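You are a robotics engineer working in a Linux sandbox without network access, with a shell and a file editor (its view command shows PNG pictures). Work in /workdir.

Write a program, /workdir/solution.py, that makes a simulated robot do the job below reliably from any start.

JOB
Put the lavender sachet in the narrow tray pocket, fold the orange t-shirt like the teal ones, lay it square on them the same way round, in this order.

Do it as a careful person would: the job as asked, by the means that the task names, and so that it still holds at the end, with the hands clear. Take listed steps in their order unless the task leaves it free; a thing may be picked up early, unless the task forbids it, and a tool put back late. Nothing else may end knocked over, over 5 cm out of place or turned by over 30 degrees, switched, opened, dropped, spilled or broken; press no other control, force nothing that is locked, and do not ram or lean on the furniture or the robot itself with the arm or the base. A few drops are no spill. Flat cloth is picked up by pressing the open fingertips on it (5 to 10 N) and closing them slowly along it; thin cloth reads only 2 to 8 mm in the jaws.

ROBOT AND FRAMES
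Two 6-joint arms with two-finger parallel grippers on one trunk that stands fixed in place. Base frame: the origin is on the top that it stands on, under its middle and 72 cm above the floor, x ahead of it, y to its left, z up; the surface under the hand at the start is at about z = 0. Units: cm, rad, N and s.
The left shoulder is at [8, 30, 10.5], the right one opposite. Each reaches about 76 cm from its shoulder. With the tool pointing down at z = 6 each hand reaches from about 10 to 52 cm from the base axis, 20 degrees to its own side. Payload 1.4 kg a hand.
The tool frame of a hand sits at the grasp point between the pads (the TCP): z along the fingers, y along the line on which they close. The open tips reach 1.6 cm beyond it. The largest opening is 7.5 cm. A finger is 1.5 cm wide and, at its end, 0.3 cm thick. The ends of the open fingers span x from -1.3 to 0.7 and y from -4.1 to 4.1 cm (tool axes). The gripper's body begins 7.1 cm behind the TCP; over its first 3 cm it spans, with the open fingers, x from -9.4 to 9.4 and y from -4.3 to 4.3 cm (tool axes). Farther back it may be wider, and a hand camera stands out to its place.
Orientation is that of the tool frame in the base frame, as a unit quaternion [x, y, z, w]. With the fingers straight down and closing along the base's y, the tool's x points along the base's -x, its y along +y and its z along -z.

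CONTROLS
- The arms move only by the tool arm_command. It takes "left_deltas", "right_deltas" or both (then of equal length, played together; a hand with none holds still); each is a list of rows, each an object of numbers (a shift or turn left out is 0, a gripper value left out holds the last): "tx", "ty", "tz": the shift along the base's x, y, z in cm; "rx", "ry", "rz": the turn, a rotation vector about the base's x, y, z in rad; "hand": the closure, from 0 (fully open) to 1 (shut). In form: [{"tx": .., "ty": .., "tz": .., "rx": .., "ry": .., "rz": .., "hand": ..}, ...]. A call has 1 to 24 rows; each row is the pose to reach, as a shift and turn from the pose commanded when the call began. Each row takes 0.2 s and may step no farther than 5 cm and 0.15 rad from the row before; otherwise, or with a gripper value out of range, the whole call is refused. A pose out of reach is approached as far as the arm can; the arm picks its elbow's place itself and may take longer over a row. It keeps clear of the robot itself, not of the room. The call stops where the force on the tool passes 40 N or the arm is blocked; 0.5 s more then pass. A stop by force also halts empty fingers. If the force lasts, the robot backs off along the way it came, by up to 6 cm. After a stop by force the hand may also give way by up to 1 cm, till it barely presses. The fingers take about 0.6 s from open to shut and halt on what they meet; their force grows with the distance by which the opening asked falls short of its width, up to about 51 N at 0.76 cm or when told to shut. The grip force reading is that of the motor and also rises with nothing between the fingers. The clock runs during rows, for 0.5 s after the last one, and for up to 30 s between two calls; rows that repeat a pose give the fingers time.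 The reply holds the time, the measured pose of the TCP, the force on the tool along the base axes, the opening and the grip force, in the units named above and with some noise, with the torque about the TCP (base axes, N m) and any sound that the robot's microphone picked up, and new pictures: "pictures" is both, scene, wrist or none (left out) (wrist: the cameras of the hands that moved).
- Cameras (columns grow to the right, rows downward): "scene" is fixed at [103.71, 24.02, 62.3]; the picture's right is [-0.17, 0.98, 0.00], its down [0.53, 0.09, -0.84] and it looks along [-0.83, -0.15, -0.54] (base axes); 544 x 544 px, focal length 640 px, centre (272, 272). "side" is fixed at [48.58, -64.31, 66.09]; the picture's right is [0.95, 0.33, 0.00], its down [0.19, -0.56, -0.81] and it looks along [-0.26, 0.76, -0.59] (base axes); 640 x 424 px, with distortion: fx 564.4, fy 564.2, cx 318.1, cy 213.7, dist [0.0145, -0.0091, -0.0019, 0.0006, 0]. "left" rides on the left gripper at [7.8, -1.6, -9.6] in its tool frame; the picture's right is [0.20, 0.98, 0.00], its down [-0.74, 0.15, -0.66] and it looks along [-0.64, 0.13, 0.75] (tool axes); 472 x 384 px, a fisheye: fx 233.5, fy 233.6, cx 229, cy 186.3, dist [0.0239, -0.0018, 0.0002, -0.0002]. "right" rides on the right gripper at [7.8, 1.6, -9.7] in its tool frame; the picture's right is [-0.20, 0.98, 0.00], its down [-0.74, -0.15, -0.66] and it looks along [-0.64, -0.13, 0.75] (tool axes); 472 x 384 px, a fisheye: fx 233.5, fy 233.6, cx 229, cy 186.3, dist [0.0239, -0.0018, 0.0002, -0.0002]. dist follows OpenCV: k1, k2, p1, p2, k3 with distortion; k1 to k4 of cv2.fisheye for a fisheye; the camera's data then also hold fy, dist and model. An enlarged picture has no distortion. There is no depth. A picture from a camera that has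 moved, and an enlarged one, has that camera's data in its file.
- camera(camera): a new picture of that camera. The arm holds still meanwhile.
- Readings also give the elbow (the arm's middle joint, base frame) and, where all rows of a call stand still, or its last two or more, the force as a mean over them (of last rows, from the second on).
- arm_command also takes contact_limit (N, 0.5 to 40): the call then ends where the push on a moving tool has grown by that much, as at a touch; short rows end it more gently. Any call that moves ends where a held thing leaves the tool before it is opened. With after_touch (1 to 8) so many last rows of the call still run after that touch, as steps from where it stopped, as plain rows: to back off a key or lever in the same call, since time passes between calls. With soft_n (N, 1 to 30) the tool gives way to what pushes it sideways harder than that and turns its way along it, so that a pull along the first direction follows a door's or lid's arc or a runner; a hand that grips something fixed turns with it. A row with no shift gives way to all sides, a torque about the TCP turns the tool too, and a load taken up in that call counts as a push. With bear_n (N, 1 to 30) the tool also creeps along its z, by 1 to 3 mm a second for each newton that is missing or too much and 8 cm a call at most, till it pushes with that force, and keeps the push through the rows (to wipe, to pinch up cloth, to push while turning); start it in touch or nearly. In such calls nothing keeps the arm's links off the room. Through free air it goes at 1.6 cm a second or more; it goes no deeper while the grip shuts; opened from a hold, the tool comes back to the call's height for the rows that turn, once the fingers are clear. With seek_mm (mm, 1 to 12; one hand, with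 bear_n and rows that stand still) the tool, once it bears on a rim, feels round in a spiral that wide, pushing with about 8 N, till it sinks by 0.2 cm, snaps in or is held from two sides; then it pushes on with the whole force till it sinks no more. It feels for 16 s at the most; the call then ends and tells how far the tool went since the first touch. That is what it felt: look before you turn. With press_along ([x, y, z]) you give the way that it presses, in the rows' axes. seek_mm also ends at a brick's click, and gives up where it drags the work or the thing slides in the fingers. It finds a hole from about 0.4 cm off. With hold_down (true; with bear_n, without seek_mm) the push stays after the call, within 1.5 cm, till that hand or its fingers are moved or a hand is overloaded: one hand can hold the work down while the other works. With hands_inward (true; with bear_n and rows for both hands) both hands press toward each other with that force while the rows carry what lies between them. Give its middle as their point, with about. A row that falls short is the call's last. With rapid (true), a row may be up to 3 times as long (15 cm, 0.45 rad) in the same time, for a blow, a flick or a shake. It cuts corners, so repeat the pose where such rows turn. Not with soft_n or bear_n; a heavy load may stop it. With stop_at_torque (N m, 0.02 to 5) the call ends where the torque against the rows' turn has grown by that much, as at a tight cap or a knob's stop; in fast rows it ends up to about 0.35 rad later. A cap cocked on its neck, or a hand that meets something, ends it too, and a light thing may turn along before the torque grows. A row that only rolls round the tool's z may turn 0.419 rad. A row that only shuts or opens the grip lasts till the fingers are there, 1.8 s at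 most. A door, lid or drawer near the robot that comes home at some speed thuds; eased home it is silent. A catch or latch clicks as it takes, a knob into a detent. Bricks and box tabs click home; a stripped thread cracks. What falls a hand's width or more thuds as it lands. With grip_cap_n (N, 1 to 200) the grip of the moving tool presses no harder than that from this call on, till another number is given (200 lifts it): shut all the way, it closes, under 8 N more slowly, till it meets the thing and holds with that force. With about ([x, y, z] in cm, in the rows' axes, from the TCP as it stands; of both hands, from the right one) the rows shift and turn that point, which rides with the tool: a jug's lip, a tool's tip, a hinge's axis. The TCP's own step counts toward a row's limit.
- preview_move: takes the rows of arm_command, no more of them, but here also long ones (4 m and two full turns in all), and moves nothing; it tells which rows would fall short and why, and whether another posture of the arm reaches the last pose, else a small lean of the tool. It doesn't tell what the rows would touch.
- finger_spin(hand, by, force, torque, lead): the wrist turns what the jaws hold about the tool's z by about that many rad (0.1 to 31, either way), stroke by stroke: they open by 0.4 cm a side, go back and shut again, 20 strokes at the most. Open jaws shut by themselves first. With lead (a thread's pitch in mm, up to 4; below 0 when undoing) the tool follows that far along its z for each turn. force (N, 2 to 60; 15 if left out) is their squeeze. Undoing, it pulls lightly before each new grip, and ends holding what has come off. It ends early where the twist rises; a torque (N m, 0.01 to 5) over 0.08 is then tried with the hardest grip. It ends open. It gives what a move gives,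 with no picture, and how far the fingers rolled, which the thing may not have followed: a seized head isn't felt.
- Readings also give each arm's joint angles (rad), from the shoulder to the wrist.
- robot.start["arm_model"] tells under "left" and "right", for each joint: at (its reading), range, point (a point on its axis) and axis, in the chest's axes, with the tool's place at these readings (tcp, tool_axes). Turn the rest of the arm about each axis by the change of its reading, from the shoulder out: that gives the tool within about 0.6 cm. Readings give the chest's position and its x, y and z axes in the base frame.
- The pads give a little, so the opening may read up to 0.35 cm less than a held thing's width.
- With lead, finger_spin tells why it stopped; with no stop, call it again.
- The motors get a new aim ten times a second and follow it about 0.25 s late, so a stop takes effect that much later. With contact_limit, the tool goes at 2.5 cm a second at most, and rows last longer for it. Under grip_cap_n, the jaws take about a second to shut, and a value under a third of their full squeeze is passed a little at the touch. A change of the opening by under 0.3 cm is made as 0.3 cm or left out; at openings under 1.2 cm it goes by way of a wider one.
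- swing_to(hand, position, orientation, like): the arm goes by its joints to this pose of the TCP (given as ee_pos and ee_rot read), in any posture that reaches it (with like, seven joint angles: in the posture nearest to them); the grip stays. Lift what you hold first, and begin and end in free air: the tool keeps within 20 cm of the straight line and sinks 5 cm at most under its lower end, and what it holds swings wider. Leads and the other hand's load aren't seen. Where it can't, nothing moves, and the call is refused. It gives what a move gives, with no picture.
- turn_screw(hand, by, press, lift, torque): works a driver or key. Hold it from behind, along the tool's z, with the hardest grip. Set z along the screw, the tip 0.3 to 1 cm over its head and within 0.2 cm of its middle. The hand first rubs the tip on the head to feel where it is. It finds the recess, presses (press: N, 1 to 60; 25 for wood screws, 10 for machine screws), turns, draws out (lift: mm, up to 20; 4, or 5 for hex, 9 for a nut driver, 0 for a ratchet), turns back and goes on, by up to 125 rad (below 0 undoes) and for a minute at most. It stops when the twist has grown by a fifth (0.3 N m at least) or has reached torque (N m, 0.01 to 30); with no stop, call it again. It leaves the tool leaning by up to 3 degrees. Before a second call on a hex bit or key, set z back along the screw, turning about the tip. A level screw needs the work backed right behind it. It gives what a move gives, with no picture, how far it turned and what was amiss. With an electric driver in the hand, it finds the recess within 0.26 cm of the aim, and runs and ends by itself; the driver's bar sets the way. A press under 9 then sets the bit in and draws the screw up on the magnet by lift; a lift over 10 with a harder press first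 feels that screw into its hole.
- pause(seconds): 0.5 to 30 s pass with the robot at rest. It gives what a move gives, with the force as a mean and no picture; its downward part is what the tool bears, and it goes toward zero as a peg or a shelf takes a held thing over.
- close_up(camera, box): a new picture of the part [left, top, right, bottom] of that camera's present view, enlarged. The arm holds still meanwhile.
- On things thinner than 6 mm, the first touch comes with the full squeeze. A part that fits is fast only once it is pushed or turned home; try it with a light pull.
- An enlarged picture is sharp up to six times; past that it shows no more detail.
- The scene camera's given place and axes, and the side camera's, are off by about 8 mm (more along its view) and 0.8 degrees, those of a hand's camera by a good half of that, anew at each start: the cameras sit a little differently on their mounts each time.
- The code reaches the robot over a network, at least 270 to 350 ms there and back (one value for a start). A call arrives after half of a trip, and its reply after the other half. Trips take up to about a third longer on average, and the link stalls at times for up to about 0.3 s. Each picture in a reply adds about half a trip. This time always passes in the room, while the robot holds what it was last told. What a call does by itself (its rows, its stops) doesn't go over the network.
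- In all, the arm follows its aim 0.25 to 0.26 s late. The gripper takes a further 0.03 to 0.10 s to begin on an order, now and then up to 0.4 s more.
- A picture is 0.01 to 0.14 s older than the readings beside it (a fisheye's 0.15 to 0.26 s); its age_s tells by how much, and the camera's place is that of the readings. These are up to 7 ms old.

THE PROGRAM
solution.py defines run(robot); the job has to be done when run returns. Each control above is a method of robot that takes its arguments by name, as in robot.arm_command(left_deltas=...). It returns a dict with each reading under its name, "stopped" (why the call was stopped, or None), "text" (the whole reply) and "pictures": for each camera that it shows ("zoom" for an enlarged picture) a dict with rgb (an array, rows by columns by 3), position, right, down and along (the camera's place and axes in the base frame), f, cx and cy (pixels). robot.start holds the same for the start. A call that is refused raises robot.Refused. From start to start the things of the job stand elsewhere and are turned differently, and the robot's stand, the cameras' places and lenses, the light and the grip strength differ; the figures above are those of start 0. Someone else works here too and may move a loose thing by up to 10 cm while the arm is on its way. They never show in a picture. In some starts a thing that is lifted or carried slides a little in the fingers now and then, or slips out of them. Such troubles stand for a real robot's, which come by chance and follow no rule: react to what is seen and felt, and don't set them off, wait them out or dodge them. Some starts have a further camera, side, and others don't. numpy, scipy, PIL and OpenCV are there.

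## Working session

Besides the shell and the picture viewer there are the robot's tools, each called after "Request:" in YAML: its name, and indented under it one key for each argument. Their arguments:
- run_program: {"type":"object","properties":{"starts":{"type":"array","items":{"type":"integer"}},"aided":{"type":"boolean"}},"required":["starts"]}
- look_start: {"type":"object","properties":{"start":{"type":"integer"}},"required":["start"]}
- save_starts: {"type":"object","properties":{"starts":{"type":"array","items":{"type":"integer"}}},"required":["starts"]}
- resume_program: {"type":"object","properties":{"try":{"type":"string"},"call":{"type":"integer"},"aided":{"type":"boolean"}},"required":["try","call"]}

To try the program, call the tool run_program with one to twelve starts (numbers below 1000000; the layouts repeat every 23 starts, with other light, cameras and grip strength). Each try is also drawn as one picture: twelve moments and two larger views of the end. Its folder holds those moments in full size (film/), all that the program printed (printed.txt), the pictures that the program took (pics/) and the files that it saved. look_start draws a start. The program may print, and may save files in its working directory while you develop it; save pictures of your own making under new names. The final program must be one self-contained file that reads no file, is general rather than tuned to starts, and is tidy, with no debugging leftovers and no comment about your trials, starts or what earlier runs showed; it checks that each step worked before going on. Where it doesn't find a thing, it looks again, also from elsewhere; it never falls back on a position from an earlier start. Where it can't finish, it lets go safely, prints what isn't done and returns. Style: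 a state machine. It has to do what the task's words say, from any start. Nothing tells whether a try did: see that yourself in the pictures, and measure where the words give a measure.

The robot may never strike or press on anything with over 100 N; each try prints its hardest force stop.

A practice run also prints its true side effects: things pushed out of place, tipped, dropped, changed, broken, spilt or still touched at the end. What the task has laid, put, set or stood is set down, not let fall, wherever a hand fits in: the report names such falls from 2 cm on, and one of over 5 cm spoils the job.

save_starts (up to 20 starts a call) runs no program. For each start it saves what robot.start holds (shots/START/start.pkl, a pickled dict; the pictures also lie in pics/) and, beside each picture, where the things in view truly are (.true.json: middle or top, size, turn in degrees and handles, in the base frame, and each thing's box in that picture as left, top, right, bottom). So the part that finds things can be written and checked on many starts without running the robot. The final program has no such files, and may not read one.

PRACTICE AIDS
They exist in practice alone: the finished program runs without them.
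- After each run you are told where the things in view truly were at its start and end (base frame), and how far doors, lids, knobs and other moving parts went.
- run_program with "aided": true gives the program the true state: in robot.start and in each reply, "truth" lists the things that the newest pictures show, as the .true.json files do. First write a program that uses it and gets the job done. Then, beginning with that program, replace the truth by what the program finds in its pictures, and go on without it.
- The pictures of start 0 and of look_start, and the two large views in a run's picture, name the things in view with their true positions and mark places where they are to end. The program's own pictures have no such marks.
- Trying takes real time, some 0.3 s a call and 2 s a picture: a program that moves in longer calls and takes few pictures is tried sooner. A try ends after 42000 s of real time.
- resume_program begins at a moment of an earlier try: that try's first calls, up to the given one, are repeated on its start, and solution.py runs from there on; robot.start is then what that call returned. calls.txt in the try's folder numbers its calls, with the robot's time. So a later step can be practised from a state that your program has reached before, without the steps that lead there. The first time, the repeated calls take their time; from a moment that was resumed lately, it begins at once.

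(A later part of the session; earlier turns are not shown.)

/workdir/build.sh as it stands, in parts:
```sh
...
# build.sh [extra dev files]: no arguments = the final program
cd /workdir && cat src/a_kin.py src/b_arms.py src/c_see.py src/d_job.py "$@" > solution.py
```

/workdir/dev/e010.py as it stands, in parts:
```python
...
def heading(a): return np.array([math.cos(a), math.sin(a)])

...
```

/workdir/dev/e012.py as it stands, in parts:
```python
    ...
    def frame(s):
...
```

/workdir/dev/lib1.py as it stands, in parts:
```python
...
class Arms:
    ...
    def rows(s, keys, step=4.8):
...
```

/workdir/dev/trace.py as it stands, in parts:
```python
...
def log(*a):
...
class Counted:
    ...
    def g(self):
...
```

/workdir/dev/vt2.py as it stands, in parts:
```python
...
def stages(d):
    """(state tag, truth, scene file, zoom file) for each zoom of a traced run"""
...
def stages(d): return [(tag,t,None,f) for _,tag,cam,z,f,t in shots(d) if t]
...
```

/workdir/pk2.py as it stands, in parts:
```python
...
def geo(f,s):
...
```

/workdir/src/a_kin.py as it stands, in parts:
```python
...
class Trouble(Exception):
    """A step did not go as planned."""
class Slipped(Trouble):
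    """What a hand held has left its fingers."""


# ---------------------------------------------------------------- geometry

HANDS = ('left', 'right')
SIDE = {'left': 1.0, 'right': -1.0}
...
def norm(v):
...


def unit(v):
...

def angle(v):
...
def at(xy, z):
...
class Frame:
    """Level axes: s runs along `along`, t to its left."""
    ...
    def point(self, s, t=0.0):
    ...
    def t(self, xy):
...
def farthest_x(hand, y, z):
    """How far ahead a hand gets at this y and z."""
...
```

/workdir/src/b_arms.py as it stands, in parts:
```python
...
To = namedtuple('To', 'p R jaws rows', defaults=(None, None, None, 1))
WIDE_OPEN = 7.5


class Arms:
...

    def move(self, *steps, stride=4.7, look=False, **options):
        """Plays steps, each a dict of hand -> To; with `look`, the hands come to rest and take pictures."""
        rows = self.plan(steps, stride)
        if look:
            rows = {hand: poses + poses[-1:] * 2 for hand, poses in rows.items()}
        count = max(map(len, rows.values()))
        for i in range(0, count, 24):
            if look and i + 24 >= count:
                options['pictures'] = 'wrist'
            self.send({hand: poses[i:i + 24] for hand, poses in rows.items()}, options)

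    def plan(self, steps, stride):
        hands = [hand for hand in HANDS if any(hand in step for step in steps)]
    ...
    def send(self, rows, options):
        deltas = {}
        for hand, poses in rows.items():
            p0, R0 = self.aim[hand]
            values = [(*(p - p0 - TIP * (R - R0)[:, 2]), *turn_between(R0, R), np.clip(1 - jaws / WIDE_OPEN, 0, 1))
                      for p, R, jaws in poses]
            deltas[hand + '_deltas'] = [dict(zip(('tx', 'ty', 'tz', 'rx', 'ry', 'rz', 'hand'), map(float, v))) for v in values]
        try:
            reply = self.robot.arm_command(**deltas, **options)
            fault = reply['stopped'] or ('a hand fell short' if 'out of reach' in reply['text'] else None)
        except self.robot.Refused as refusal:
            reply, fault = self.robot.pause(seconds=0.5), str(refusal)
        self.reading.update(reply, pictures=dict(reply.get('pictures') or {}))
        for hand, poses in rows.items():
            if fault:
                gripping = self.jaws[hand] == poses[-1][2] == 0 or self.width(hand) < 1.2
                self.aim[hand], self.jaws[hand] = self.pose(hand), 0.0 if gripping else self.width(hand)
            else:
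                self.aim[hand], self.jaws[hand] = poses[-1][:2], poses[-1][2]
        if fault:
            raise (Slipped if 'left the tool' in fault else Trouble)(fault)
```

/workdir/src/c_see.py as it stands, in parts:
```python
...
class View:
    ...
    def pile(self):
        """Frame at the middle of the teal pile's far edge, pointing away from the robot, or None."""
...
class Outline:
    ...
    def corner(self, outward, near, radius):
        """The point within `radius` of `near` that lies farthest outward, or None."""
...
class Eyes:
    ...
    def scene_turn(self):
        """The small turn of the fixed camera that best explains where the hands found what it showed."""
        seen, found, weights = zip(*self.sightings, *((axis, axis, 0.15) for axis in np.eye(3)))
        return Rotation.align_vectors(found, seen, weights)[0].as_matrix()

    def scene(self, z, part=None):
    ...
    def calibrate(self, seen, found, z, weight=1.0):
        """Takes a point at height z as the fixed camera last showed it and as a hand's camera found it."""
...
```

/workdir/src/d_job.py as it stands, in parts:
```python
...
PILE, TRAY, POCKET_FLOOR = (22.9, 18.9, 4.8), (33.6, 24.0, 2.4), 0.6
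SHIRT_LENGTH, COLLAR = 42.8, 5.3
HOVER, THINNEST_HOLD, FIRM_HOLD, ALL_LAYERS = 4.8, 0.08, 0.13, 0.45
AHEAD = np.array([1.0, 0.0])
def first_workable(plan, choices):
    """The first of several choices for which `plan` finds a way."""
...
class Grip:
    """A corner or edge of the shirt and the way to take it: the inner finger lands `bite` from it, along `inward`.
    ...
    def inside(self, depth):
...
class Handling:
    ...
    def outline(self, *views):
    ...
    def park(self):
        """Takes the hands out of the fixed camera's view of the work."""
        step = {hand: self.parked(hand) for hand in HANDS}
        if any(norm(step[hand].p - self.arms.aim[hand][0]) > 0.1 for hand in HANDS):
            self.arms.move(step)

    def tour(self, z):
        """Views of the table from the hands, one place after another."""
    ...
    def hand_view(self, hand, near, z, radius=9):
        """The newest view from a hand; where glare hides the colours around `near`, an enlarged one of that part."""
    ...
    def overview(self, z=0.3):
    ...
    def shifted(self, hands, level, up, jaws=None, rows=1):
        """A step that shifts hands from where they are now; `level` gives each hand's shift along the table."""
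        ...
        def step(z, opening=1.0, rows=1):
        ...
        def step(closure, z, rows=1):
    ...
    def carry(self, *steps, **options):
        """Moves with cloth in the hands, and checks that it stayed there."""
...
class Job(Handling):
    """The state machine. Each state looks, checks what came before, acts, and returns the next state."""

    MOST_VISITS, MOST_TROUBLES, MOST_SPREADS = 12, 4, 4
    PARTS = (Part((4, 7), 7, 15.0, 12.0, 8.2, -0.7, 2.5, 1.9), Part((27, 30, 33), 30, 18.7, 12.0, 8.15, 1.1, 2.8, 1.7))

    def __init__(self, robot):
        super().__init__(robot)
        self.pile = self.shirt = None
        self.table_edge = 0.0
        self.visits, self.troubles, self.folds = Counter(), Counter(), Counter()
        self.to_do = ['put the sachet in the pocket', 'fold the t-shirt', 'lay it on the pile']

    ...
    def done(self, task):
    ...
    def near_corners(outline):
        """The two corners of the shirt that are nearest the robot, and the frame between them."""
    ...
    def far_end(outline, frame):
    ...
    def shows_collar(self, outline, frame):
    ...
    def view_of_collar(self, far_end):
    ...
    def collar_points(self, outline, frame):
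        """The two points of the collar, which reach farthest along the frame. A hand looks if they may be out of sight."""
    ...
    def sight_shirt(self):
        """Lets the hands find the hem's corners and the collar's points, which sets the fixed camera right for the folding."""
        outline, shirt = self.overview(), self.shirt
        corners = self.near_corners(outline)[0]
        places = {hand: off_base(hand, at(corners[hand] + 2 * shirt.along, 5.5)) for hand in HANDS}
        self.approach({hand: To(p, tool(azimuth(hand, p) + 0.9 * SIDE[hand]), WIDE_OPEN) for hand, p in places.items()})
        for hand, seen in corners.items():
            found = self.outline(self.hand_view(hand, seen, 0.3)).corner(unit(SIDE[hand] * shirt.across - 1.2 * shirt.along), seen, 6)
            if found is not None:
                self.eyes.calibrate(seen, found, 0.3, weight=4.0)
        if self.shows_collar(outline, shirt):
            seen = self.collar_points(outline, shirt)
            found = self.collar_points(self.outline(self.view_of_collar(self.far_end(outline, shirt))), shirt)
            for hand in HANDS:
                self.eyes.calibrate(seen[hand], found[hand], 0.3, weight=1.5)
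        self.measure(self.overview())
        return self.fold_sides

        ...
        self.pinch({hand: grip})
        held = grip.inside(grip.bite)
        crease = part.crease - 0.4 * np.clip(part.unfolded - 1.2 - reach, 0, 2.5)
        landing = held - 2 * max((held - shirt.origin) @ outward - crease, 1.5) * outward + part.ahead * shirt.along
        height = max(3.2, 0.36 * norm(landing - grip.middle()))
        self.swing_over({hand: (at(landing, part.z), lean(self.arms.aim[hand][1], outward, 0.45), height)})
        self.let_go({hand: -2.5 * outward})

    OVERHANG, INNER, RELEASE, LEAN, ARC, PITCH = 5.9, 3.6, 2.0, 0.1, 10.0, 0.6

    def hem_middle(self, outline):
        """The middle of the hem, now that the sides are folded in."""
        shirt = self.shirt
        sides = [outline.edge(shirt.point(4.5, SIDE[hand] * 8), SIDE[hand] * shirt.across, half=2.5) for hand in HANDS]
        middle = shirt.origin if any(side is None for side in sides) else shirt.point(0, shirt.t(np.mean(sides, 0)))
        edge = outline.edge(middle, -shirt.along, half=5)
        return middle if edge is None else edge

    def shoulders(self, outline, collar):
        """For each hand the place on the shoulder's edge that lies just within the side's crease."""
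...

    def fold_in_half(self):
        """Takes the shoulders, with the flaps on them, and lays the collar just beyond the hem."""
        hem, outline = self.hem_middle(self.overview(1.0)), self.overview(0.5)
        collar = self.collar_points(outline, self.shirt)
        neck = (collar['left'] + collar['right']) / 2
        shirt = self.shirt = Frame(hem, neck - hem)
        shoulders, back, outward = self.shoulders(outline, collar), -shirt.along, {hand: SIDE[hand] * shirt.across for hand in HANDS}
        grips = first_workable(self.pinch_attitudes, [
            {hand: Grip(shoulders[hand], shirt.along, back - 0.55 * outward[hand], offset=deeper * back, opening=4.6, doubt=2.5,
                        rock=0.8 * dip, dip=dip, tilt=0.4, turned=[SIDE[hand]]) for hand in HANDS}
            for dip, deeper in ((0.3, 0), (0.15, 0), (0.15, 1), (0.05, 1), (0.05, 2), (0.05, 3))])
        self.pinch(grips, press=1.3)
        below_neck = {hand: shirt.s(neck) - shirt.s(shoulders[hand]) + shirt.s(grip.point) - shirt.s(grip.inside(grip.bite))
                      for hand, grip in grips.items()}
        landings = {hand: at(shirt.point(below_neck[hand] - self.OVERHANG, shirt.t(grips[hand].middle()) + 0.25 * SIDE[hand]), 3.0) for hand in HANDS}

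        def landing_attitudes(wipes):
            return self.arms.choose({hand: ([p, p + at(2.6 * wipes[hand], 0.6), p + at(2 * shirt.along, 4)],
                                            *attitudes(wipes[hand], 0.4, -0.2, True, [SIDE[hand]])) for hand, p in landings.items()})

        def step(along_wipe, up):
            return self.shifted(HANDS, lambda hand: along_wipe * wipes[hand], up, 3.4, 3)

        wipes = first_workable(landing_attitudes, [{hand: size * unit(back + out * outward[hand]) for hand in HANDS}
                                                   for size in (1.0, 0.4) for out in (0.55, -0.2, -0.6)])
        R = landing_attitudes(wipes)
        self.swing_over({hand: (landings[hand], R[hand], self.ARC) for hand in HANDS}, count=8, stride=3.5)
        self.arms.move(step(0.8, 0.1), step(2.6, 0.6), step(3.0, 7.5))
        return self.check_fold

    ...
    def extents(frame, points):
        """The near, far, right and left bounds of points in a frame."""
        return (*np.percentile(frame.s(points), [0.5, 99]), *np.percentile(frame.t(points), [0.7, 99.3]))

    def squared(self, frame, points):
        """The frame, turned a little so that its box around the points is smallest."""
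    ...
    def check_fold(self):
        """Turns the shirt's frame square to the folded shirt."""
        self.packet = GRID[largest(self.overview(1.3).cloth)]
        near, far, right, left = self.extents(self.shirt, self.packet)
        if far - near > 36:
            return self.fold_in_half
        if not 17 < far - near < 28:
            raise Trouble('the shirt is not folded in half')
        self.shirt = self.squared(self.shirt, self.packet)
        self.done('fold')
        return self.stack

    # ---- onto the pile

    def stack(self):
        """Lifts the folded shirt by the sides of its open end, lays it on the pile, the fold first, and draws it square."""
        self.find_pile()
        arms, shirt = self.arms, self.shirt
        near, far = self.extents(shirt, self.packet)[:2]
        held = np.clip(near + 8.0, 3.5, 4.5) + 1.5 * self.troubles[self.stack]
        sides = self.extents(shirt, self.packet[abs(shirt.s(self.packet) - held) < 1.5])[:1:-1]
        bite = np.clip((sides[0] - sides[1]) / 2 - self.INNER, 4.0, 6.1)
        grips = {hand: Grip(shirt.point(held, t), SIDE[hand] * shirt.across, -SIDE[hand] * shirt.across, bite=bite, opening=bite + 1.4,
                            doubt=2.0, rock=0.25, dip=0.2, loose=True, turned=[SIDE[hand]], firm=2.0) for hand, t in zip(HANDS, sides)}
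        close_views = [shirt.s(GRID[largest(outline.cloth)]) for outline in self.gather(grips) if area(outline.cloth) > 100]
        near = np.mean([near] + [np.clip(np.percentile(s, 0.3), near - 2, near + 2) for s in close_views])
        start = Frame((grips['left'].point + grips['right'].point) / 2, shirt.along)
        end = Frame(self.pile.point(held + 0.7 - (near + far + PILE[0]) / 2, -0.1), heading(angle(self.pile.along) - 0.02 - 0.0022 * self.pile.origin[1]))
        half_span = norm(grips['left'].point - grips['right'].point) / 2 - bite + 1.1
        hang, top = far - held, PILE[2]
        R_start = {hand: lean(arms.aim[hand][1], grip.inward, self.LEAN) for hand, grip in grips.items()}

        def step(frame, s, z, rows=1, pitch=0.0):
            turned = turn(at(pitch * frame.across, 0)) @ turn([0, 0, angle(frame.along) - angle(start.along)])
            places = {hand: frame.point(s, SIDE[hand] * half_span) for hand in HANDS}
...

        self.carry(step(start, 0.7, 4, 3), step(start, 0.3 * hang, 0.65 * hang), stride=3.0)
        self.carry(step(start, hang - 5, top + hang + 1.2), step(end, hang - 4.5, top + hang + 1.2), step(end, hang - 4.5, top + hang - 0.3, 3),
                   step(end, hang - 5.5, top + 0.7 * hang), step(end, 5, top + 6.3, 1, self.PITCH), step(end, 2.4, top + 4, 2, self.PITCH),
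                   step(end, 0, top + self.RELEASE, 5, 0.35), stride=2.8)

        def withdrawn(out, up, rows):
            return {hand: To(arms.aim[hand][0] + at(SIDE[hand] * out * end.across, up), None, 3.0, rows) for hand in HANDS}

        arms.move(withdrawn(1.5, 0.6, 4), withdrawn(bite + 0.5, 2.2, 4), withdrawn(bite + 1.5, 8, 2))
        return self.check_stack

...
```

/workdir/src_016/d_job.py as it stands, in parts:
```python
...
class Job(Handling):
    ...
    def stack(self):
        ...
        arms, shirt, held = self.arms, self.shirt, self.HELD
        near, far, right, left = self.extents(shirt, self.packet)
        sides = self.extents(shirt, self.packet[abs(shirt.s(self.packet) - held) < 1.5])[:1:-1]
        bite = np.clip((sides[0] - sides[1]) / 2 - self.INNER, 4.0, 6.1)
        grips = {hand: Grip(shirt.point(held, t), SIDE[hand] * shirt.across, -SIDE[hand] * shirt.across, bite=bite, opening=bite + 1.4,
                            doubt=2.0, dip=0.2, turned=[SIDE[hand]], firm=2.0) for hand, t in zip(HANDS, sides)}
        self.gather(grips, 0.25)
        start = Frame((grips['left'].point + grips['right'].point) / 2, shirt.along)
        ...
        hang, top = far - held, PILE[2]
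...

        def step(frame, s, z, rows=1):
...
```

```bash
cd /workdir && cat > hs.py <<'E'
"""hs.py run: hem shift and lengths over the half fold"""
exec(open('/workdir/dev/vt2.py').read())
import pk2
for run in sys.argv[1:]:
  for d in sorted(glob.glob(f'runs/{run}_start*')):
    if not os.path.exists(d+'/log.txt'): continue
    L=open(d+'/log.txt').read().splitlines(); st=stages(d)
    i=[k for k,l in enumerate(L) if l.startswith('STATE check_fold')]
    if not i: continue
    fr=eval(L[i[0]].split('frame')[1]); S=Frame(fr[:2],heading(math.radians(fr[2])))
    a=[x[1] for x in st if x[0]=='fold_in_half' or x[0]=='fold_sides'][-1]; b=[x[1] for x in st if x[0]=='check_fold']
    f=[x[1] for x in st if x[0]=='check_flat'][-1]
    if not b: continue
    b=b[0]; g=pk2.geo(S,b); ga=pk2.geo(S,a)
    s=lambda t,k:np.round([S.s(np.array(p[:2])) for p in t[k]],1)
    var=[l for l in L if 'VARIANT' in l][0][8:]
    land=[l for l in L if 'LAND' in l]; land=[round(float(S.s(np.array(eval(p)[:2]))),1) for p in re.findall(r'[lr] (\[.*?\])',land[0])] if land else ''
    print(f"{d[5:]:13s} flat hem{s(f,'own_corners')[:2]} neck{S.s(np.array(f['neck'][:2])):5.1f} | strip near{np.round(ga['nr'][:,0],1)} hem{s(a,'own_corners')[:2]} neck{ga['neck']:5.1f} top{a['top_z']} | land{land} hem{s(b,'own_corners')[:2]} neck{g['neck']:5.1f} far{g['far']:5.1f} n2f{g['far']-g['neck']:5.1f} top{b['top_z']} {var}")
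E
python hs.py 027 029
```

```text
027_start0    flat hem[-1.  2.] neck 42.0 | strip near[ 0.1 -0.9] hem[0.3 1.8] neck 41.1 top4.1 | land[-1.1, -1.3] hem[1.3 2.1] neck -3.3 far 17.6 n2f 20.8 top4.2 pitch 0.6 steep 0
027_start10   flat hem[0.4 2. ] neck 42.4 | strip near[0.  0.4] hem[1.7 0.9] neck 41.7 top4.2 | land[-2.0, -0.4] hem[3.3 2.7] neck -2.4 far 19.0 n2f 21.3 top4.0 pitch 0.6 steep 1
027_start114  flat hem[2.  2.2] neck 42.7 | strip near[-0.4  0.5] hem[0.9 2.3] neck 42.0 top3.7 | land[-1.8, -1.0] hem[1.6 2.4] neck -3.0 far 18.1 n2f 21.1 top4.1 pitch 0.6 steep 0
027_start127  flat hem[-0.4  0.3] neck 41.6 | strip near[-1.1 -0.9] hem[0.9 1.2] neck 40.8 top4.1 | land[-1.5, -0.6] hem[2.5 2.6] neck -2.6 far 18.4 n2f 21.1 top4.3 pitch 0.35 steep 0
027_start13   flat hem[0.1 1.2] neck 42.4 | strip near[-0.3  0.3] hem[0.7 1.5] neck 41.5 top4.0 | land[-1.6, -0.8] hem[2.  1.9] neck -3.5 far 18.3 n2f 21.8 top4.2 pitch 0.35 steep 0
027_start15   flat hem[ 0.7 -0.9] neck 41.2 | strip near[-1.2 -0.3] hem[-0.1 -0. ] neck 40.5 top3.8 | land[-1.1, -1.7] hem[0.9 1. ] neck -2.5 far 17.7 n2f 20.2 top5.5 pitch 0.35 steep 1
027_start16   flat hem[-0.2  1.5] neck 41.4 | strip near[-1.4 -1.5] hem[1.7 0.6] neck 40.6 top3.9 | land[-1.5, -1.1] hem[2.1 1.4] neck -3.0 far 18.0 n2f 21.0 top4.1 pitch 0.6 steep 0
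027_start19   flat hem[0.7 3.4] neck 43.4 | strip near[0.9 0.5] hem[2.3 2. ] neck 42.6 top3.6 | land[-1.6, -0.5] hem[3.1 2.5] neck -3.5 far 18.7 n2f 22.2 top5.4 pitch 0.6 steep 1
027_start2    flat hem[0.1 2. ] neck 42.1 | strip near[-0.9 -0.4] hem[-0.1  2.5] neck 40.8 top3.4 | land[-1.5, -0.7] hem[1.5 3.9] neck -2.4 far 18.0 n2f 20.3 top4.3 pitch 0.6 steep 1
027_start21   flat hem[0.1 1.9] neck 42.6 | strip near[0.7 0. ] hem[-0.3  2.5] neck 41.5 top3.6 | land[-1.8, -0.5] hem[-0.9  2.2] neck -7.0 far 15.2 n2f 22.2 top5.3 pitch 0.35 steep 0
027_start5    flat hem[0.7 0.5] neck 41.1 | strip near[-1.  -0.9] hem[-0.3  0.6] neck 39.9 top4.5 | land[-1.2, -1.6] hem[0.8 1.6] neck -3.2 far 17.5 n2f 20.6 top6.0 pitch 0.35 steep 1
027_start7    flat hem[0.1 1.9] neck 42.6 | strip near[-0.8 -0.2] hem[2.9 1.9] neck 41.8 top4.2 | land[-1.2, -1.4] hem[3.3 2.2] neck -1.8 far 18.7 n2f 20.4 top5.4 pitch 0.35 steep 1
029_start0    flat hem[-0.6  1.6] neck 42.1 | strip near[-1.1 -0.7] hem[-0.2  1.8] neck 40.2 top5.2 | land[-1.8, -1.5] hem[0.4 2.1] neck -3.7 far 17.4 n2f 21.2 top4.7 arc 9.0 z 1.9
029_start1    flat hem[-0.   2.1] neck 42.5 | strip near[-0.  -0.3] hem[0.3 0.3] neck 40.6 top4.3 | land[-1.9, -1.3] hem[0.7 0.6] neck -2.1 far 16.8 n2f 19.0 top5.4 arc 11.0 z 1.9
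029_start11   flat hem[-0.4  0.7] neck 41.4 | strip near[-1.4 -0.6] hem[ 0.3 -0.3] neck 40.3 top4.3 | land[-2.1, -1.2] hem[-0.2 -0.9] neck -2.2 far 17.0 n2f 19.3 top4.9 arc 9.0 z 2.5
029_start12   flat hem[-0.6 -0.2] neck 41.4 | strip near[-1.4 -1.3] hem[-0.1 -0.1] neck 40.3 top4.2 | land[-1.6, -0.5] hem[0.8 0.8] neck -1.7 far 18.1 n2f 19.8 top4.0 arc 11.0 z 2.5
029_start13   flat hem[0.2 1.7] neck 42.3 | strip near[-1.3  0.7] hem[0.6 0.7] neck 40.7 top4.4 | land[-2.4, -1.1] hem[-0.4 -0.3] neck -2.7 far 17.1 n2f 19.8 top4.3 arc 11.0 z 1.9
029_start18   flat hem[1.5 2.4] neck 42.6 | strip near[ 0.1 -0.2] hem[0.2 1.4] neck 40.7 top4.8 | land[-2.1, -0.8] hem[-2.3  0. ] neck -3.1 far 16.7 n2f 19.9 top4.9 arc 9.0 z 1.9
029_start19   flat hem[0.5 1.5] neck 42.9 | strip near[0.5 0.4] hem[1.2 1.4] neck 41.9 top4.3 | land[-1.4, -1.2] hem[1.  0.9] neck -1.4 far 18.4 n2f 19.8 top5.1 arc 9.0 z 2.5
029_start2    flat hem[0.4 2.7] neck 42.6 | strip near[ 0.3 -0. ] hem[0.3 1.2] neck 41.2 top3.8 | land[-1.6, -1.1] hem[1.6 1.9] neck -3.1 far 18.0 n2f 21.1 top3.7 arc 11.0 z 2.5
029_start21   flat hem[0.5 1.2] neck 41.7 | strip near[ 0.4 -0.3] hem[-1.3  0.4] neck 40.1 top4.4 | land[-1.6, -0.5] hem[-0.7  0.8] neck -5.0 far 15.9 n2f 20.9 top4.4 arc 11.0 z 1.9
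029_start5    flat hem[-1.4 -0.2] neck 40.5 | strip near[-2.4 -1.6] hem[-0.8  2.2] neck 39.7 top4.4 | land[-2.0, -1.6] hem[-0.5 -0.7] neck -2.3 far 17.3 n2f 19.6 top4.6 arc 9.0 z 2.5
029_start7    flat hem[-3.1 -1.7] neck 39.3 | strip near[-3.8 -2.7] hem[-3.   2.6] neck 38.0 top4.1 | land[-2.1, -0.9] hem[-2.8  1.8] neck -2.5 far 16.0 n2f 18.6 top4.6 arc 9.0 z 1.9
```

```bash
cd /workdir && for r in 027 028 029; do for d in runs/${r}_start*; do [ -f $d/log.txt ] && echo "${d#runs/} $(sed -n '/STATE stack/,$p' $d/log.txt | grep -E 'l cmd.*r cmd' | grep -oE ' w[01]\.[0-9]+' | tr -d '\n' | cut -c1-80) | $(sed -n '/STATE stack/,$p' $d/log.txt | grep extents | sed -n 2p) $(grep half_width $d/log.txt | tail -4 | awk '{printf "%s ", $NF}')"; done; done;  sed -n '/STATE stack/,$p' runs/029_start0/log.txt | cut -c1-400 | grep -v END | head -30
```

```text
027_start0  w0.76 w0.85 w0.76 w0.83 w0.74 w0.81 w0.74 w0.81 |   extents [2.4, 5.3, -9.7, 8.5] 7.0 9.4 8.5 8.5 
027_start10  w0.73 w0.73 w0.73 w0.69 w0.73 w0.69 w0.73 w0.66 |   extents [3.0, 6.0, -10.3, 9.1] 8.0 8.2 10.2 10.2 
027_start114  w0.86 w0.74 w0.86 w0.74 w0.86 w0.74 w0.82 w0.74 |   extents [3.0, 6.0, -8.7, 10.6] 9.1 8.9 8.3 9.7 
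027_start127  w0.94 w0.75 w0.94 w0.73 w0.92 w0.7 w0.92 w0.7 |   extents [3.0, 6.0, -9.8, 9.2] 8.2 9.2 9.1 9.2 
027_start13  w0.62 w0.74 w0.59 w0.74 w0.59 w0.68 w0.59 w0.68 |   extents [3.0, 6.0, -9.4, 8.9] 7.4 9.0 8.5 9.2 
027_start15  w0.87 w0.76 w0.85 w0.74 w0.85 w0.71 w0.85 w0.71 |   extents [3.0, 6.0, -7.6, 10.3] 9.4 9.6 7.9 8.6 
027_start16  w0.8 w0.85 w0.78 w0.83 w0.78 w0.82 w0.78 w0.82 |   extents [3.0, 6.0, -8.3, 9.5] 8.1 8.4 9.5 9.1 
027_start19  w0.64 w0.35 w0.64 w0.35 w0.62 w0.35 w0.62 w0.35 w0.6 w0.35 w0.6 w0.35 w0.64 w0. |   extents [3.0, 5.9, -12.8, 9.5] 6.5 8.8 11.1 11.1 
027_start2  w0.83 w0.68 w0.81 w0.68 w0.81 w0.65 w0.81 w0.65 |   extents [3.0, 6.0, -9.7, 10.4] 8.3 9.8 9.0 9.0 
027_start21  w0.82 w0.87 w0.82 w0.82 w0.81 w0.58 w0.81 w0.57 |   extents [2.0, 5.0, -9.3, 9.8] 8.4 9.1 8.5 10.1 
027_start5  w0.7 w0.7 w0.67 w0.7 w0.67 w0.67 w0.67 w0.67 |   extents [2.5, 5.5, -7.2, 10.8] 8.5 9.7 8.5 8.1 
027_start7  w0.72 w0.88 w0.7 w0.88 w0.7 w0.87 w0.7 w0.87 |   extents [3.0, 6.0, -8.3, 11.0] 7.3 9.9 7.9 8.2 
028_start0  w0.6 w0.9 w0.6 w0.87 w0.6 w0.87 w0.6 w0.85 |   extents [2.1, 5.1, -9.2, 9.4] 6.2 9.8 9.2 8.5 
028_start1  w0.78 w0.37 w0.78 w0.37 w0.81 w0.19 w0.81 w0.19 w0.74 w0.43 w0.74 w0.43 w1.02 w |   extents [2.4, 5.3, -11.9, 8.0] 6.7 8.2 8.9 9.0 
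028_start114  w1.05 w0.66 w1.01 w0.66 w1.01 w0.62 w1.01 w0.62 |   extents [3.0, 6.0, -9.9, 10.9] 9.0 8.8 8.4 9.3 
028_start15  w1.27 w0.92 w1.24 w0.92 w1.22 w0.87 w1.22 w0.87 |   extents [2.2, 5.1, -13.5, 6.1] None 8.0 None 11.1 
028_start16  w0.77 w0.88 w0.73 w0.87 w0.73 w0.85 w0.73 w0.83 |   extents [2.2, 5.2, -10.8, 10.6] 10.9 9.4 8.7 9.1 
028_start18  w0.63 w0.86 w0.63 w0.85 w0.62 w0.84 w0.62 w0.84 |   extents [2.0, 5.0, -10.2, 9.6] 8.5 9.1 8.3 9.2 
028_start19  w0.67 w0.71 w0.67 w0.69 w0.64 w0.67 w0.64 w0.64 |   extents [2.3, 5.3, -11.3, 8.1] 6.3 8.4 11.0 10.9 
028_start2  w0.7 w0.78 w0.7 w0.78 w0.7 w0.75 w0.7 w0.75 |   extents [2.7, 5.6, -9.3, 11.3] 8.8 10.7 8.3 9.1 
028_start21  w0.85 w0.89 w0.85 w0.85 w0.85 w0.85 w0.85 w0.85 |   extents [2.9, 5.8, -8.1, 11.2] 9.2 9.0 9.6 9.6 
028_start5  w0.67 w0.77 w0.64 w0.74 w0.64 w0.7 w0.64 w0.7 |   extents [2.2, 5.1, -9.7, 8.9] 8.3 8.4 8.7 8.6 
028_start7  w0.88 w0.86 w0.86 w0.83 w0.86 w0.83 w0.85 w0.82 |   extents [2.0, 5.0, -10.0, 8.3] 8.1 9.6 8.6 8.1 
028_start9  w0.77 w0.67 w0.74 w0.64 w0.74 w0.64 w0.7 w0.64 |   extents [2.0, 5.0, -9.8, 10.1] 9.1 9.1 9.5 8.6 
029_start0  w0.48 w0.85 w0.48 w0.81 w0.48 w0.78 w0.48 w0.78 |   extents [3.0, 6.0, -8.6, 9.8] 6.5 7.7 8.5 8.3 
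029_start1  w0.71 w0.74 w0.71 w0.71 w0.71 w0.71 w0.71 w0.71 |   extents [3.0, 6.0, -10.9, 9.1] 6.7 8.9 8.9 8.3 
029_start11  w0.7 w0.88 w0.68 w0.86 w0.68 w0.83 w0.68 w0.83 |   extents [3.0, 6.0, -8.3, 8.7] 7.7 8.0 8.9 8.9 
029_start12  w0.83 w0.68 w0.83 w0.65 w0.81 w0.62 w0.81 w0.62 |   extents [3.0, 6.0, -10.8, 9.0] 8.1 8.3 10.0 9.1 
029_start13  w0.87 w0.87 w0.84 w0.84 w0.84 w0.81 w0.84 w0.78 |   extents [3.0, 6.0, -8.8, 8.2] 7.5 7.9 9.3 8.1 
029_start18  w0.63 w0.74 w0.62 w0.73 w0.62 w0.73 w0.62 w0.72 |   extents [2.8, 5.6, -10.5, 9.9] 8.1 9.1 9.3 8.6 
029_start19  w0.74 w0.9 w0.71 w0.87 w0.69 w0.85 w0.69 w0.85 |   extents [3.0, 6.0, -10.9, 9.3] 8.5 10.0 9.7 8.8 
029_start2  w0.73 w0.81 w0.73 w0.78 w0.7 w0.75 w0.7 w0.75 |   extents [2.8, 5.8, -8.5, 9.9] 8.0 9.0 9.4 9.0 
029_start21  w0.89 w0.76 w0.87 w0.75 w0.87 w0.75 w0.87 w0.75 w0.87 w0.75 |   extents [2.0, 5.0, -9.6, 10.2] 8.9 9.1 9.4 9.4 
029_start5  w0.93 w0.83 w0.93 w0.8 w0.93 w0.8 w0.93 w0.8 |   extents [3.1, 5.9, -8.0, 8.8] 8.1 8.2 8.4 7.7 
029_start7  w0.97 w0.73 w0.97 w0.72 w0.96 w0.72 w0.96 w0.72 w0.96 w0.72 |   extents [3.0, 6.0, -10.3, 7.7] 7.5 8.1 8.8 8.3 
029_start9  |  7.7 7.5 8.5 9.1 
STATE stack frame [14.8, -5.2, 0.1]
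[229.8 real 7] n9 gap12.1 l cmd[26.0, 22.2, 19.0] at[26.4, 22.1, 18.9] Fz2.1 w7.5 r cmd[26.0, -29.8, 19.0] at[26.0, -29.7, 18.9] Fz-2.6 w3.38 
  PIC 85 stack scene scene
  PILE err s 1.3 t 0.3 yaw 1.0 pocket 1.3
  PIC 86 stack - left
[232.5 real 7] n6 gap43.4 l cmd[38.7, 30.3, 9.0] at[38.3, 30.2, 9.1] Fz-2.1 w7.5 left
  PILE err s -0.5 t 0.3 yaw 1.0 pocket -0.5
  CAL [43.7, 30.5] moved [-1.8, -0.1] w 1.0 
  extents [-2.6, 18.4, -8.6, 10.0]
  extents [3.0, 6.0, -8.6, 9.8]
  PIC 87 stack - right left
[236.3 real 11] n11 gap3.3 l cmd[19.3, 2.4, 5.5] at[19.5, 2.5, 6.1] Fz2.3 w6.9 r cmd[19.3, -11.6, 5.5] at[19.6, -11.6, 5.8] Fz2.2 w6.97 right/left
  PIC 88 stack left zoom
  GRIP left [19.3, 5.5] moved [-0.0, 0.9]  yaw 0 z [0.0, -0.2, -0.98]
  GRIP right [19.3, -13.8] moved [0.0, -0.0]  yaw 0 z [-0.0, 0.2, -0.98]
[241.5 real 159] n16 gap3.7 l cmd[19.3, 0.7, -0.2] at[19.4, 0.4, 0.2] Fz3.0 w0.48 r cmd[19.3, -9.0, -0.2] at[19.6, -8.3, 0.9] Fz7.0 w0.85 
[243.6 real 170] n6 gap5.2 l cmd[23.5, 1.0, 9.4] at[23.2, 1.2, 9.3] Fz-2.6 w0.48 r cmd[23.5, -9.3, 9.3] at[23.3, -9.4, 9.0] Fz-3.0 w0.81 
[249.3 real 433] n24 gap5.9 l cmd[36.2, 34.6, 14.2] at[36.0, 34.3, 14.7] Fz-0.8 w0.48 r cmd[35.7, 24.3, 15.1] at[35.4, 24.7, 16.0] Fz1.2 w0.78 
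[252.4 real 240] n11 gap6.1 l cmd[28.5, 35.0, 7.0] at[28.6, 34.6, 7.4] Fz1.6 w0.48 r cmd[27.9, 24.7, 7.9] at[28.6, 25.2, 8.0] Fz-0.7 w0.78 
[255.4 real 175] n10 gap6.9 l cmd[28.8, 42.1, 15.0] at[28.9, 42.3, 14.6] Fz-2.7 w3.01 r cmd[27.6, 17.6, 15.9] at[27.4, 17.9, 14.5] Fz-0.9 w3.01 
STATE check_stack frame [14.8, -5.2, 0.1]
  PIC 94 check_stack - right left
[258.9 real 14] n13 gap20.9 l cmd[31.1, 26.1, 15.0] at[30.9, 26.2, 15.0] Fz-2.9 w7.45 r cmd[26.0, -29.8, 19.0] at[26.3, -29.4, 18.9] Fz3.2 w3.01 right/left
  PIC 95 check_stack left zoom
  extents [-9.1, 13.8, -9.8, 10.0]
[262.6 real 9] n9 gap40.5 l cmd[26.0, 22.2, 19.0] at[26.4, 22.2, 19.0] Fz0.1 w7.45 r cmd[26.0, -29.8, 19.0] at[26.3, -29.4, 18.9] Fz1.6 w3.01 
  PIC 97 end scene zoom
TRUTH end 262.6 97 {"name": "orange t-shirt", "centre": [33.6, 29.5, 6.7], "corners": [[21.3, 37.2, 5.1], [22.9, 20.3, 4.9], [41.7, 22.6, 5.8], [41.2, 39.9, 6.0]], "top_z": 10.1, "own_corners": [[23.8, 25.7, 6.1], [34.7, 23.8, 4.9], [36.1, 34.2, 6.7], [35.3, 24.1, 7.7]], "lies_open": 0.26, "neck": [21.0, 28.4, 4.9]}
RESULT end s [-9.5, -8.2, 10.7, 10.5, -9.9] t [7.6, -9.4, -7.4, 9.9, -1.2] top 10.1 teal [0.0, 0.0] 0
TEAL moved [0.0, 0.0, 0.0] 0.0
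```

```bash
cd /workdir && python - <<'E'
exec(open('/workdir/dev/vt2.py').read())
for run in ('027','029'):
  for d in sorted(glob.glob(f'runs/{run}_start*')):
    st=stages(d); f=[x[1] for x in st if x[0]=='check_flat']
    if f: f=f[-1]; print(d[5:], [p[2] for p in f['own_corners']], f['neck'][2], f['top_z'], f['lies_open'], [round(float(np.hypot(*(np.array(f['own_corners'][i][:2])-f['neck'][:2]))),1) for i in (2,3)], [p[2] for p in f['corners']])
E
```

```text
027_start0 [0.2, 0.2, 0.6, 0.1] 0.2 2.6 0.9 [15.4, 19.7] [0.2, 1.2, 0.8, 1.3]
027_start10 [0.2, 0.2, 0.1, 0.1] 0.2 3.2 0.9 [16.8, 20.1] [0.8, 1.2, 1.5, 0.6]
027_start114 [0.3, 0.2, 0.2, 0.1] 0.2 4.1 0.9 [20.8, 19.2] [1.0, 0.8, 1.3, 1.5]
027_start127 [0.2, 1.2, 0.5, 0.1] 0.2 3.1 0.93 [18.1, 21.6] [2.2, 0.2, 0.6, 0.5]
027_start13 [0.2, 1.3, 0.3, 0.1] 0.2 2.8 0.92 [19.2, 21.9] [1.3, 1.1, 1.6, 0.7]
027_start15 [0.8, 0.3, 0.1, 0.1] 0.2 3.0 0.91 [20.7, 17.0] [2.2, 1.1, 0.4, 0.3]
027_start16 [0.2, 0.2, 0.1, 0.1] 0.3 3.2 0.9 [18.0, 19.4] [0.3, 1.1, 0.9, 1.0]
027_start19 [0.2, 0.2, 0.2, 0.1] 0.2 3.1 0.9 [19.0, 20.7] [1.0, 1.1, 0.7, 1.5]
027_start2 [0.8, 0.2, 1.5, 0.1] 0.2 3.1 0.91 [19.3, 18.9] [0.2, 0.8, 0.9, 0.9]
027_start21 [0.7, 0.2, 0.4, 0.1] 0.2 3.5 0.92 [20.4, 20.8] [0.7, 1.3, 1.3, 0.2]
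027_start5 [0.6, 0.2, 0.1, 0.1] 0.2 3.3 0.89 [19.3, 19.6] [0.9, 1.0, 1.3, 1.3]
027_start7 [0.2, 0.2, 1.0, 0.1] 0.2 3.7 0.91 [19.5, 21.4] [1.1, 1.4, 1.3, 0.8]
029_start0 [0.2, 0.2, 0.6, 0.7] 0.2 3.3 0.92 [20.8, 19.8] [0.6, 0.2, 1.1, 1.2]
029_start1 [0.2, 0.2, 0.6, 0.1] 0.2 3.4 0.91 [18.3, 20.2] [1.8, 0.2, 1.1, 0.7]
029_start11 [0.8, 0.7, 0.5, 0.1] 0.2 3.1 0.92 [17.8, 19.9] [0.7, 0.8, 0.7, 1.8]
029_start12 [0.2, 1.2, 0.1, 0.1] 0.2 2.6 0.94 [20.2, 20.1] [1.2, 1.3, 0.9, 0.5]
029_start13 [0.9, 0.5, 0.1, 0.1] 0.2 2.6 0.9 [18.1, 19.8] [1.5, 0.2, 0.5, 0.6]
029_start18 [0.4, 0.1, 0.5, 0.1] 0.2 3.5 0.9 [20.1, 18.4] [0.8, 1.5, 0.9, 0.6]
029_start19 [0.3, 0.4, 0.1, 0.1] 0.2 3.5 0.91 [18.1, 21.6] [1.3, 0.3, 1.1, 1.6]
029_start2 [0.6, 0.2, 0.3, 0.1] 0.2 3.9 0.93 [20.4, 19.2] [0.4, 0.6, 0.8, 1.1]
029_start21 [0.4, 0.2, 0.1, 0.1] 0.2 3.8 0.9 [19.4, 18.3] [0.9, 0.6, 0.7, 0.9]
029_start5 [0.2, 0.2, 0.1, 0.1] 0.2 2.4 0.92 [19.4, 18.7] [0.7, 1.3, 0.5, 0.5]
029_start7 [1.1, 1.1, 0.7, 1.0] 0.2 3.2 0.9 [16.8, 20.2] [2.2, 1.9, 0.4, 0.7]
029_start9 [0.2, 0.2, 0.6, 0.1] 0.2 3.2 0.9 [21.9, 16.6] [0.6, 0.3, 0.6, 0.8]
```

```bash
cd /workdir && python - <<'E'
def sub(path, pairs):
    s=open(path).read()
    for a,b in pairs:
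        assert s.count(a)==1,(a,s.count(a))
        s=s.replace(a,b)
    open(path,'w').write(s)
sub('src/a_kin.py',[('''    """What a hand held has left its fingers."""
''','''    """What a hand held has left its fingers."""


class Interrupted(Trouble):
    """The controller ended a move early, with nothing in the way."""
''')])
sub('src/b_arms.py',[
('''        count = max(map(len, rows.values()))
        for i in range(0, count, 24):
            if look and i + 24 >= count:
                options['pictures'] = 'wrist'
            self.send({hand: poses[i:i + 24] for hand, poses in rows.items()}, options)

    def plan(self, steps, stride):''','''        done, count = 0, max(map(len, rows.values()))
        while done < count:
            part = {hand: poses[done:done + MOST_ROWS] for hand, poses in rows.items()}
            try:
                self.send(part, options | ({'pictures': 'wrist'} if look and done + MOST_ROWS >= count else {}))
                done += MOST_ROWS
            except Interrupted:
                distances = sum(norm(np.array([row[0] for row in poses]) - self.aim[hand][0]) for hand, poses in part.items())
                done += max(distances.argmin(), 1)

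    def plan(self, steps, stride=STRIDE):'''),
("WIDE_OPEN = 7.5\n","WIDE_OPEN, STRIDE, MOST_ROWS = 7.5, 4.7, 24\n"),
("stride=4.7, look","stride=STRIDE, look"),
("raise (Slipped if 'left the tool' in fault else Trouble)(fault)","raise (Slipped if 'left the tool' in fault else Interrupted if 'broke the call off' in fault else Trouble)(fault)"),
])
sub('src/c_see.py',[
('''        seen, found, weights = zip(*self.sightings, *((axis, axis, 0.15) for axis in np.eye(3)))
        return Rotation.align_vectors(found, seen, weights)[0].as_matrix()
''','''        seen, found, weights = map(np.array, zip(*self.sightings, *((axis, axis, 0.15) for axis in np.eye(3))))
        misfit = 0.0
        for _ in range(3):
            rotation = Rotation.align_vectors(found, seen, weights / (1 + (misfit / 0.03) ** 2))[0]
            misfit = norm(rotation.apply(seen) - found)
        return rotation.as_matrix()
''')])
sub('src/d_job.py',[
("0.08, 0.13, 0.45","0.08, 0.13, 0.55"),
('''            self.arms.move(step)

    def tour''','''            apart = self.shifted(HANDS, lambda hand: [9, 3 * SIDE[hand]], 2)
            self.arms.move(*first_workable(self.arms.plan, [[step], [apart, step]]))

    def tour'''),
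('''        outline, shirt = self.overview(), self.shirt
        corners = self.near_corners(outline)[0]
''','''        outline, shirt = self.overview(), self.shirt
        corners = self.near_corners(self.overview(0.8))[0]
'''),
('''            found = self.outline(self.hand_view(hand, seen, 0.3)).corner(unit(SIDE[hand] * shirt.across - 1.2 * shirt.along), seen, 6)
            if found is not None:
                self.eyes.calibrate(seen, found, 0.3, weight=4.0)
        if self.shows_collar(outline, shirt):
            seen = self.collar_points(outline, shirt)
            found = self.collar_points(self.outline(self.view_of_collar(self.far_end(outline, shirt))), shirt)
            for hand in HANDS:
                self.eyes.calibrate(seen[hand], found[hand], 0.3, weight=1.5)
''','''            found = self.outline(self.hand_view(hand, seen, 0.8)).corner(unit(SIDE[hand] * shirt.across - 1.2 * shirt.along), seen, 6)
            if found is not None:
                self.eyes.calibrate(seen, found, 0.8, weight=4.0)
                corners[hand] = found
        if self.shows_collar(outline, shirt):
            seen = self.collar_points(outline, shirt)
            found = self.collar_points(self.outline(self.view_of_collar(self.far_end(outline, shirt))), shirt)
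            for hand in HANDS:
                if abs((found[hand] - corners[hand]) @ shirt.along - SHIRT_LENGTH) < 3.0:
                    self.eyes.calibrate(seen[hand], found[hand], 0.3, weight=1.5)
'''),
("2.5, 1.9), Part","2.5, 2.3), Part"),("2.8, 1.7))","2.8, 2.3))"),
("OVERHANG, INNER, RELEASE, LEAN, ARC, PITCH = 5.9, 3.6, 2.0, 0.1, 10.0, 0.6","OVERHANG, HELD, RELEASE, LEAN, ARC, PITCH = 7.3, 3.6, 2.0, 0.1, 11.0, 0.6"),
('''    def hem_middle(self, outline):
        """The middle of the hem, now that the sides are folded in."""
        shirt = self.shirt
        sides = [outline.edge(shirt.point(4.5, SIDE[hand] * 8), SIDE[hand] * shirt.across, half=2.5) for hand in HANDS]
        middle = shirt.origin if any(side is None for side in sides) else shirt.point(0, shirt.t(np.mean(sides, 0)))
        edge = outline.edge(middle, -shirt.along, half=5)
        return middle if edge is None else edge
''','''    def hem_middle(self, outline):
        """The middle of the hem, now that the sides are folded in; also notes how wide it is."""
        shirt, middle = self.shirt, self.shirt.origin
        sides = [outline.edge(shirt.point(4.5, SIDE[hand] * 8), SIDE[hand] * shirt.across, half=2.5) for hand in HANDS]
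        if all(side is not None for side in sides):
            middle, self.hem_width = shirt.point(0, shirt.t(np.mean(sides, 0))), np.clip(norm(sides[0] - sides[1]), 15, 17.5)
        edge = outline.edge(middle, -shirt.along, half=5)
        return middle if edge is None else edge
'''),
("        self.table_edge = 0.0\n","        self.table_edge, self.hem_width = 0.0, 16.5\n"),
('''        landings = {hand: at(shirt.point(below_neck[hand] - self.OVERHANG, shirt.t(grips[hand].middle()) + 0.25 * SIDE[hand]), 3.0) for hand in HANDS}
''','''        shirt = self.shirt = self.draw_out(np.mean([shirt.s(grips[hand].middle()) + below_neck[hand] for hand in HANDS]))
        landings = {hand: at(shirt.point(below_neck[hand] - self.OVERHANG, shirt.t(grips[hand].middle()) + 0.25 * SIDE[hand]), 3.0) for hand in HANDS}
'''),
('''    def fold_in_half(self):
''','''    def draw_out(self, collar):
        """Draws the shirt, held at its shoulders, away from the robot: this straightens it and makes room behind its hem.

        `collar` tells how far along the shirt's frame the collar would lie by the hands' places. Returns the frame at the hem.
        """
        shirt, hem = self.shirt, collar - SHIRT_LENGTH
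        within_reach = min(farthest_x(hand, p[1], 3) - 9 - p[0] for hand, (p, _) in self.arms.aim.items())
        by = max(min(22 - shirt.point(hem)[0], within_reach), 2.0)
        self.carry(self.shifted(HANDS, lambda hand: 0.3 * by * shirt.along, 2.5), self.shifted(HANDS, lambda hand: by * shirt.along, 3.5), stride=2.5)
        return Frame(shirt.point(hem + by), shirt.along)

    def fold_in_half(self):
'''),
('''        """The near, far, right and left bounds of points in a frame."""
''','''        """The near, far, right and left bounds of points in a frame."""
        if not len(points):
            raise Trouble("the folded shirt doesn't show")
'''),
('''        self.shirt = self.squared(self.shirt, self.packet)
        self.done('fold')
''','''        shirt = self.squared(self.shirt, self.packet)
        _, far, right, left = self.extents(shirt, self.packet)
        self.shirt = Frame(shirt.point(np.clip(0, far - 21, far - 16), np.clip(0, (right + left) / 2 - 1.5, (right + left) / 2 + 1.5)), shirt.along)
        self.done('fold')
'''),
('''"""Turns the shirt's frame square to the folded shirt."""''','''"""Turns the shirt's frame square to the folded shirt, and shifts it if the hem can't be where it was left."""'''),
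('''        near, far = self.extents(shirt, self.packet)[:2]
        held = np.clip(near + 8.0, 3.5, 4.5) + 1.5 * self.troubles[self.stack]
        sides = self.extents(shirt, self.packet[abs(shirt.s(self.packet) - held) < 1.5])[:1:-1]
        bite = np.clip((sides[0] - sides[1]) / 2 - self.INNER, 4.0, 6.1)
        grips = {hand: Grip(shirt.point(held, t), SIDE[hand] * shirt.across, -SIDE[hand] * shirt.across, bite=bite, opening=bite + 1.4,
                            doubt=2.0, rock=0.25, dip=0.2, loose=True, turned=[SIDE[hand]], firm=2.0) for hand, t in zip(HANDS, sides)}
''','''        near, far, right, left = self.extents(shirt, self.packet)
        held = np.clip(near + 8.0, self.HELD, self.HELD + 1.5) + 1.2 * self.troubles[self.stack]
        sides = self.extents(shirt, self.packet[abs(shirt.s(self.packet) - held) < 1.5])[:1:-1]
        inner = self.hem_width / 2 - 4.6 - 0.4 * self.troubles[self.stack]
        grips = {hand: self.side_grip(hand, held, abs(t), inner) for hand, t in zip(HANDS, sides)}
'''),
('''        start = Frame((grips['left'].point + grips['right'].point) / 2, shirt.along)
        end = Frame(self.pile.point(held + 0.7 - (near + far + PILE[0]) / 2, -0.1), heading(angle(self.pile.along) - 0.02 - 0.0022 * self.pile.origin[1]))
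        half_span = norm(grips['left'].point - grips['right'].point) / 2 - bite + 1.1
''','''        fingers = [grip.inside(grip.bite) for grip in grips.values()]
        start, half_span = Frame(np.mean(fingers, 0), shirt.along), norm(fingers[0] - fingers[1]) / 2 + 1.1
        end = Frame(self.pile.point(held + 0.5 - (near + far + PILE[0]) / 2, -(right + left + sum(sides)) / 4),
                    heading(angle(self.pile.along) - 0.02 - 0.0022 * self.pile.origin[1]))
'''),
('''        self.carry(step(start, hang - 5, top + hang + 1.2), step(end, hang - 4.5, top + hang + 1.2), step(end, hang - 4.5, top + hang - 0.3, 3),
                   step(end, hang - 5.5, top + 0.7 * hang), step(end, 5, top + 6.3, 1, self.PITCH), step(end, 2.4, top + 4, 2, self.PITCH),
                   step(end, 0, top + self.RELEASE, 5, 0.35), stride=2.8)
''','''        self.carry(step(start, hang - 5, top + hang + 1.2), step(end, hang - 4.5, top + hang + 1.2), stride=3.2)
        self.carry(step(end, hang - 4.5, top + hang - 0.3, 2), step(end, hang - 5.5, top + 0.7 * hang), step(end, 5, top + 6.3, 1, self.PITCH),
                   step(end, 2.4, top + 4, 2, self.PITCH), step(end, 0, top + self.RELEASE, 5, 0.35), stride=2.8)
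'''),
('''        def withdrawn(out, up, rows):
            return {hand: To(arms.aim[hand][0] + at(SIDE[hand] * out * end.across, up), None, 3.0, rows) for hand in HANDS}

        arms.move(withdrawn(1.5, 0.6, 4), withdrawn(bite + 0.5, 2.2, 4), withdrawn(bite + 1.5, 8, 2))
''','''        def withdrawn(share, up, rows):
            return self.shifted(HANDS, lambda hand: SIDE[hand] * share * (grips[hand].bite + 0.5) * end.across, up, 3.0, rows)

        arms.move(withdrawn(0.25, 0.6, 4), withdrawn(1.0, 2.2, 4), withdrawn(1.15, 8, 2))
'''),
('''    def stack(self):
''','''    def side_grip(self, hand, held, side, inner):
        """The grip on a side of the folded shirt that lands the inner finger at `inner` from its axis, well within the lowest layer."""
        outward, bite = SIDE[hand] * self.shirt.across, np.clip(side - inner, 4.0, 6.6)
        return Grip(self.shirt.point(held) + side * outward, outward, -outward, offset=-max(side - inner - bite, 0) * outward, bite=bite,
                    opening=min(bite + 1.4, WIDE_OPEN), doubt=1.5, rock=0.25, dip=0.2, loose=True, turned=[SIDE[hand]], firm=2.0)

    def stack(self):
'''),
])
E
grep -n "withdrawn\|off_base" src/d_job.py | head -20
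```

```text
113:        return {hand: To(off_base(hand, self.arms.aim[hand][0] + at(level(hand), up)), None, jaws, rows) for hand in hands}
128:        self.arms.move({hand: to._replace(p=off_base(hand, to.p + 3 * UP)) for hand, to in step.items()}, step, look=True)
494:        places = {hand: off_base(hand, at(corners[hand] + 2 * shirt.along, 5.5)) for hand in HANDS}
671:        def withdrawn(share, up, rows):
674:        arms.move(withdrawn(0.25, 0.6, 4), withdrawn(1.0, 2.2, 4), withdrawn(1.15, 8, 2))
```

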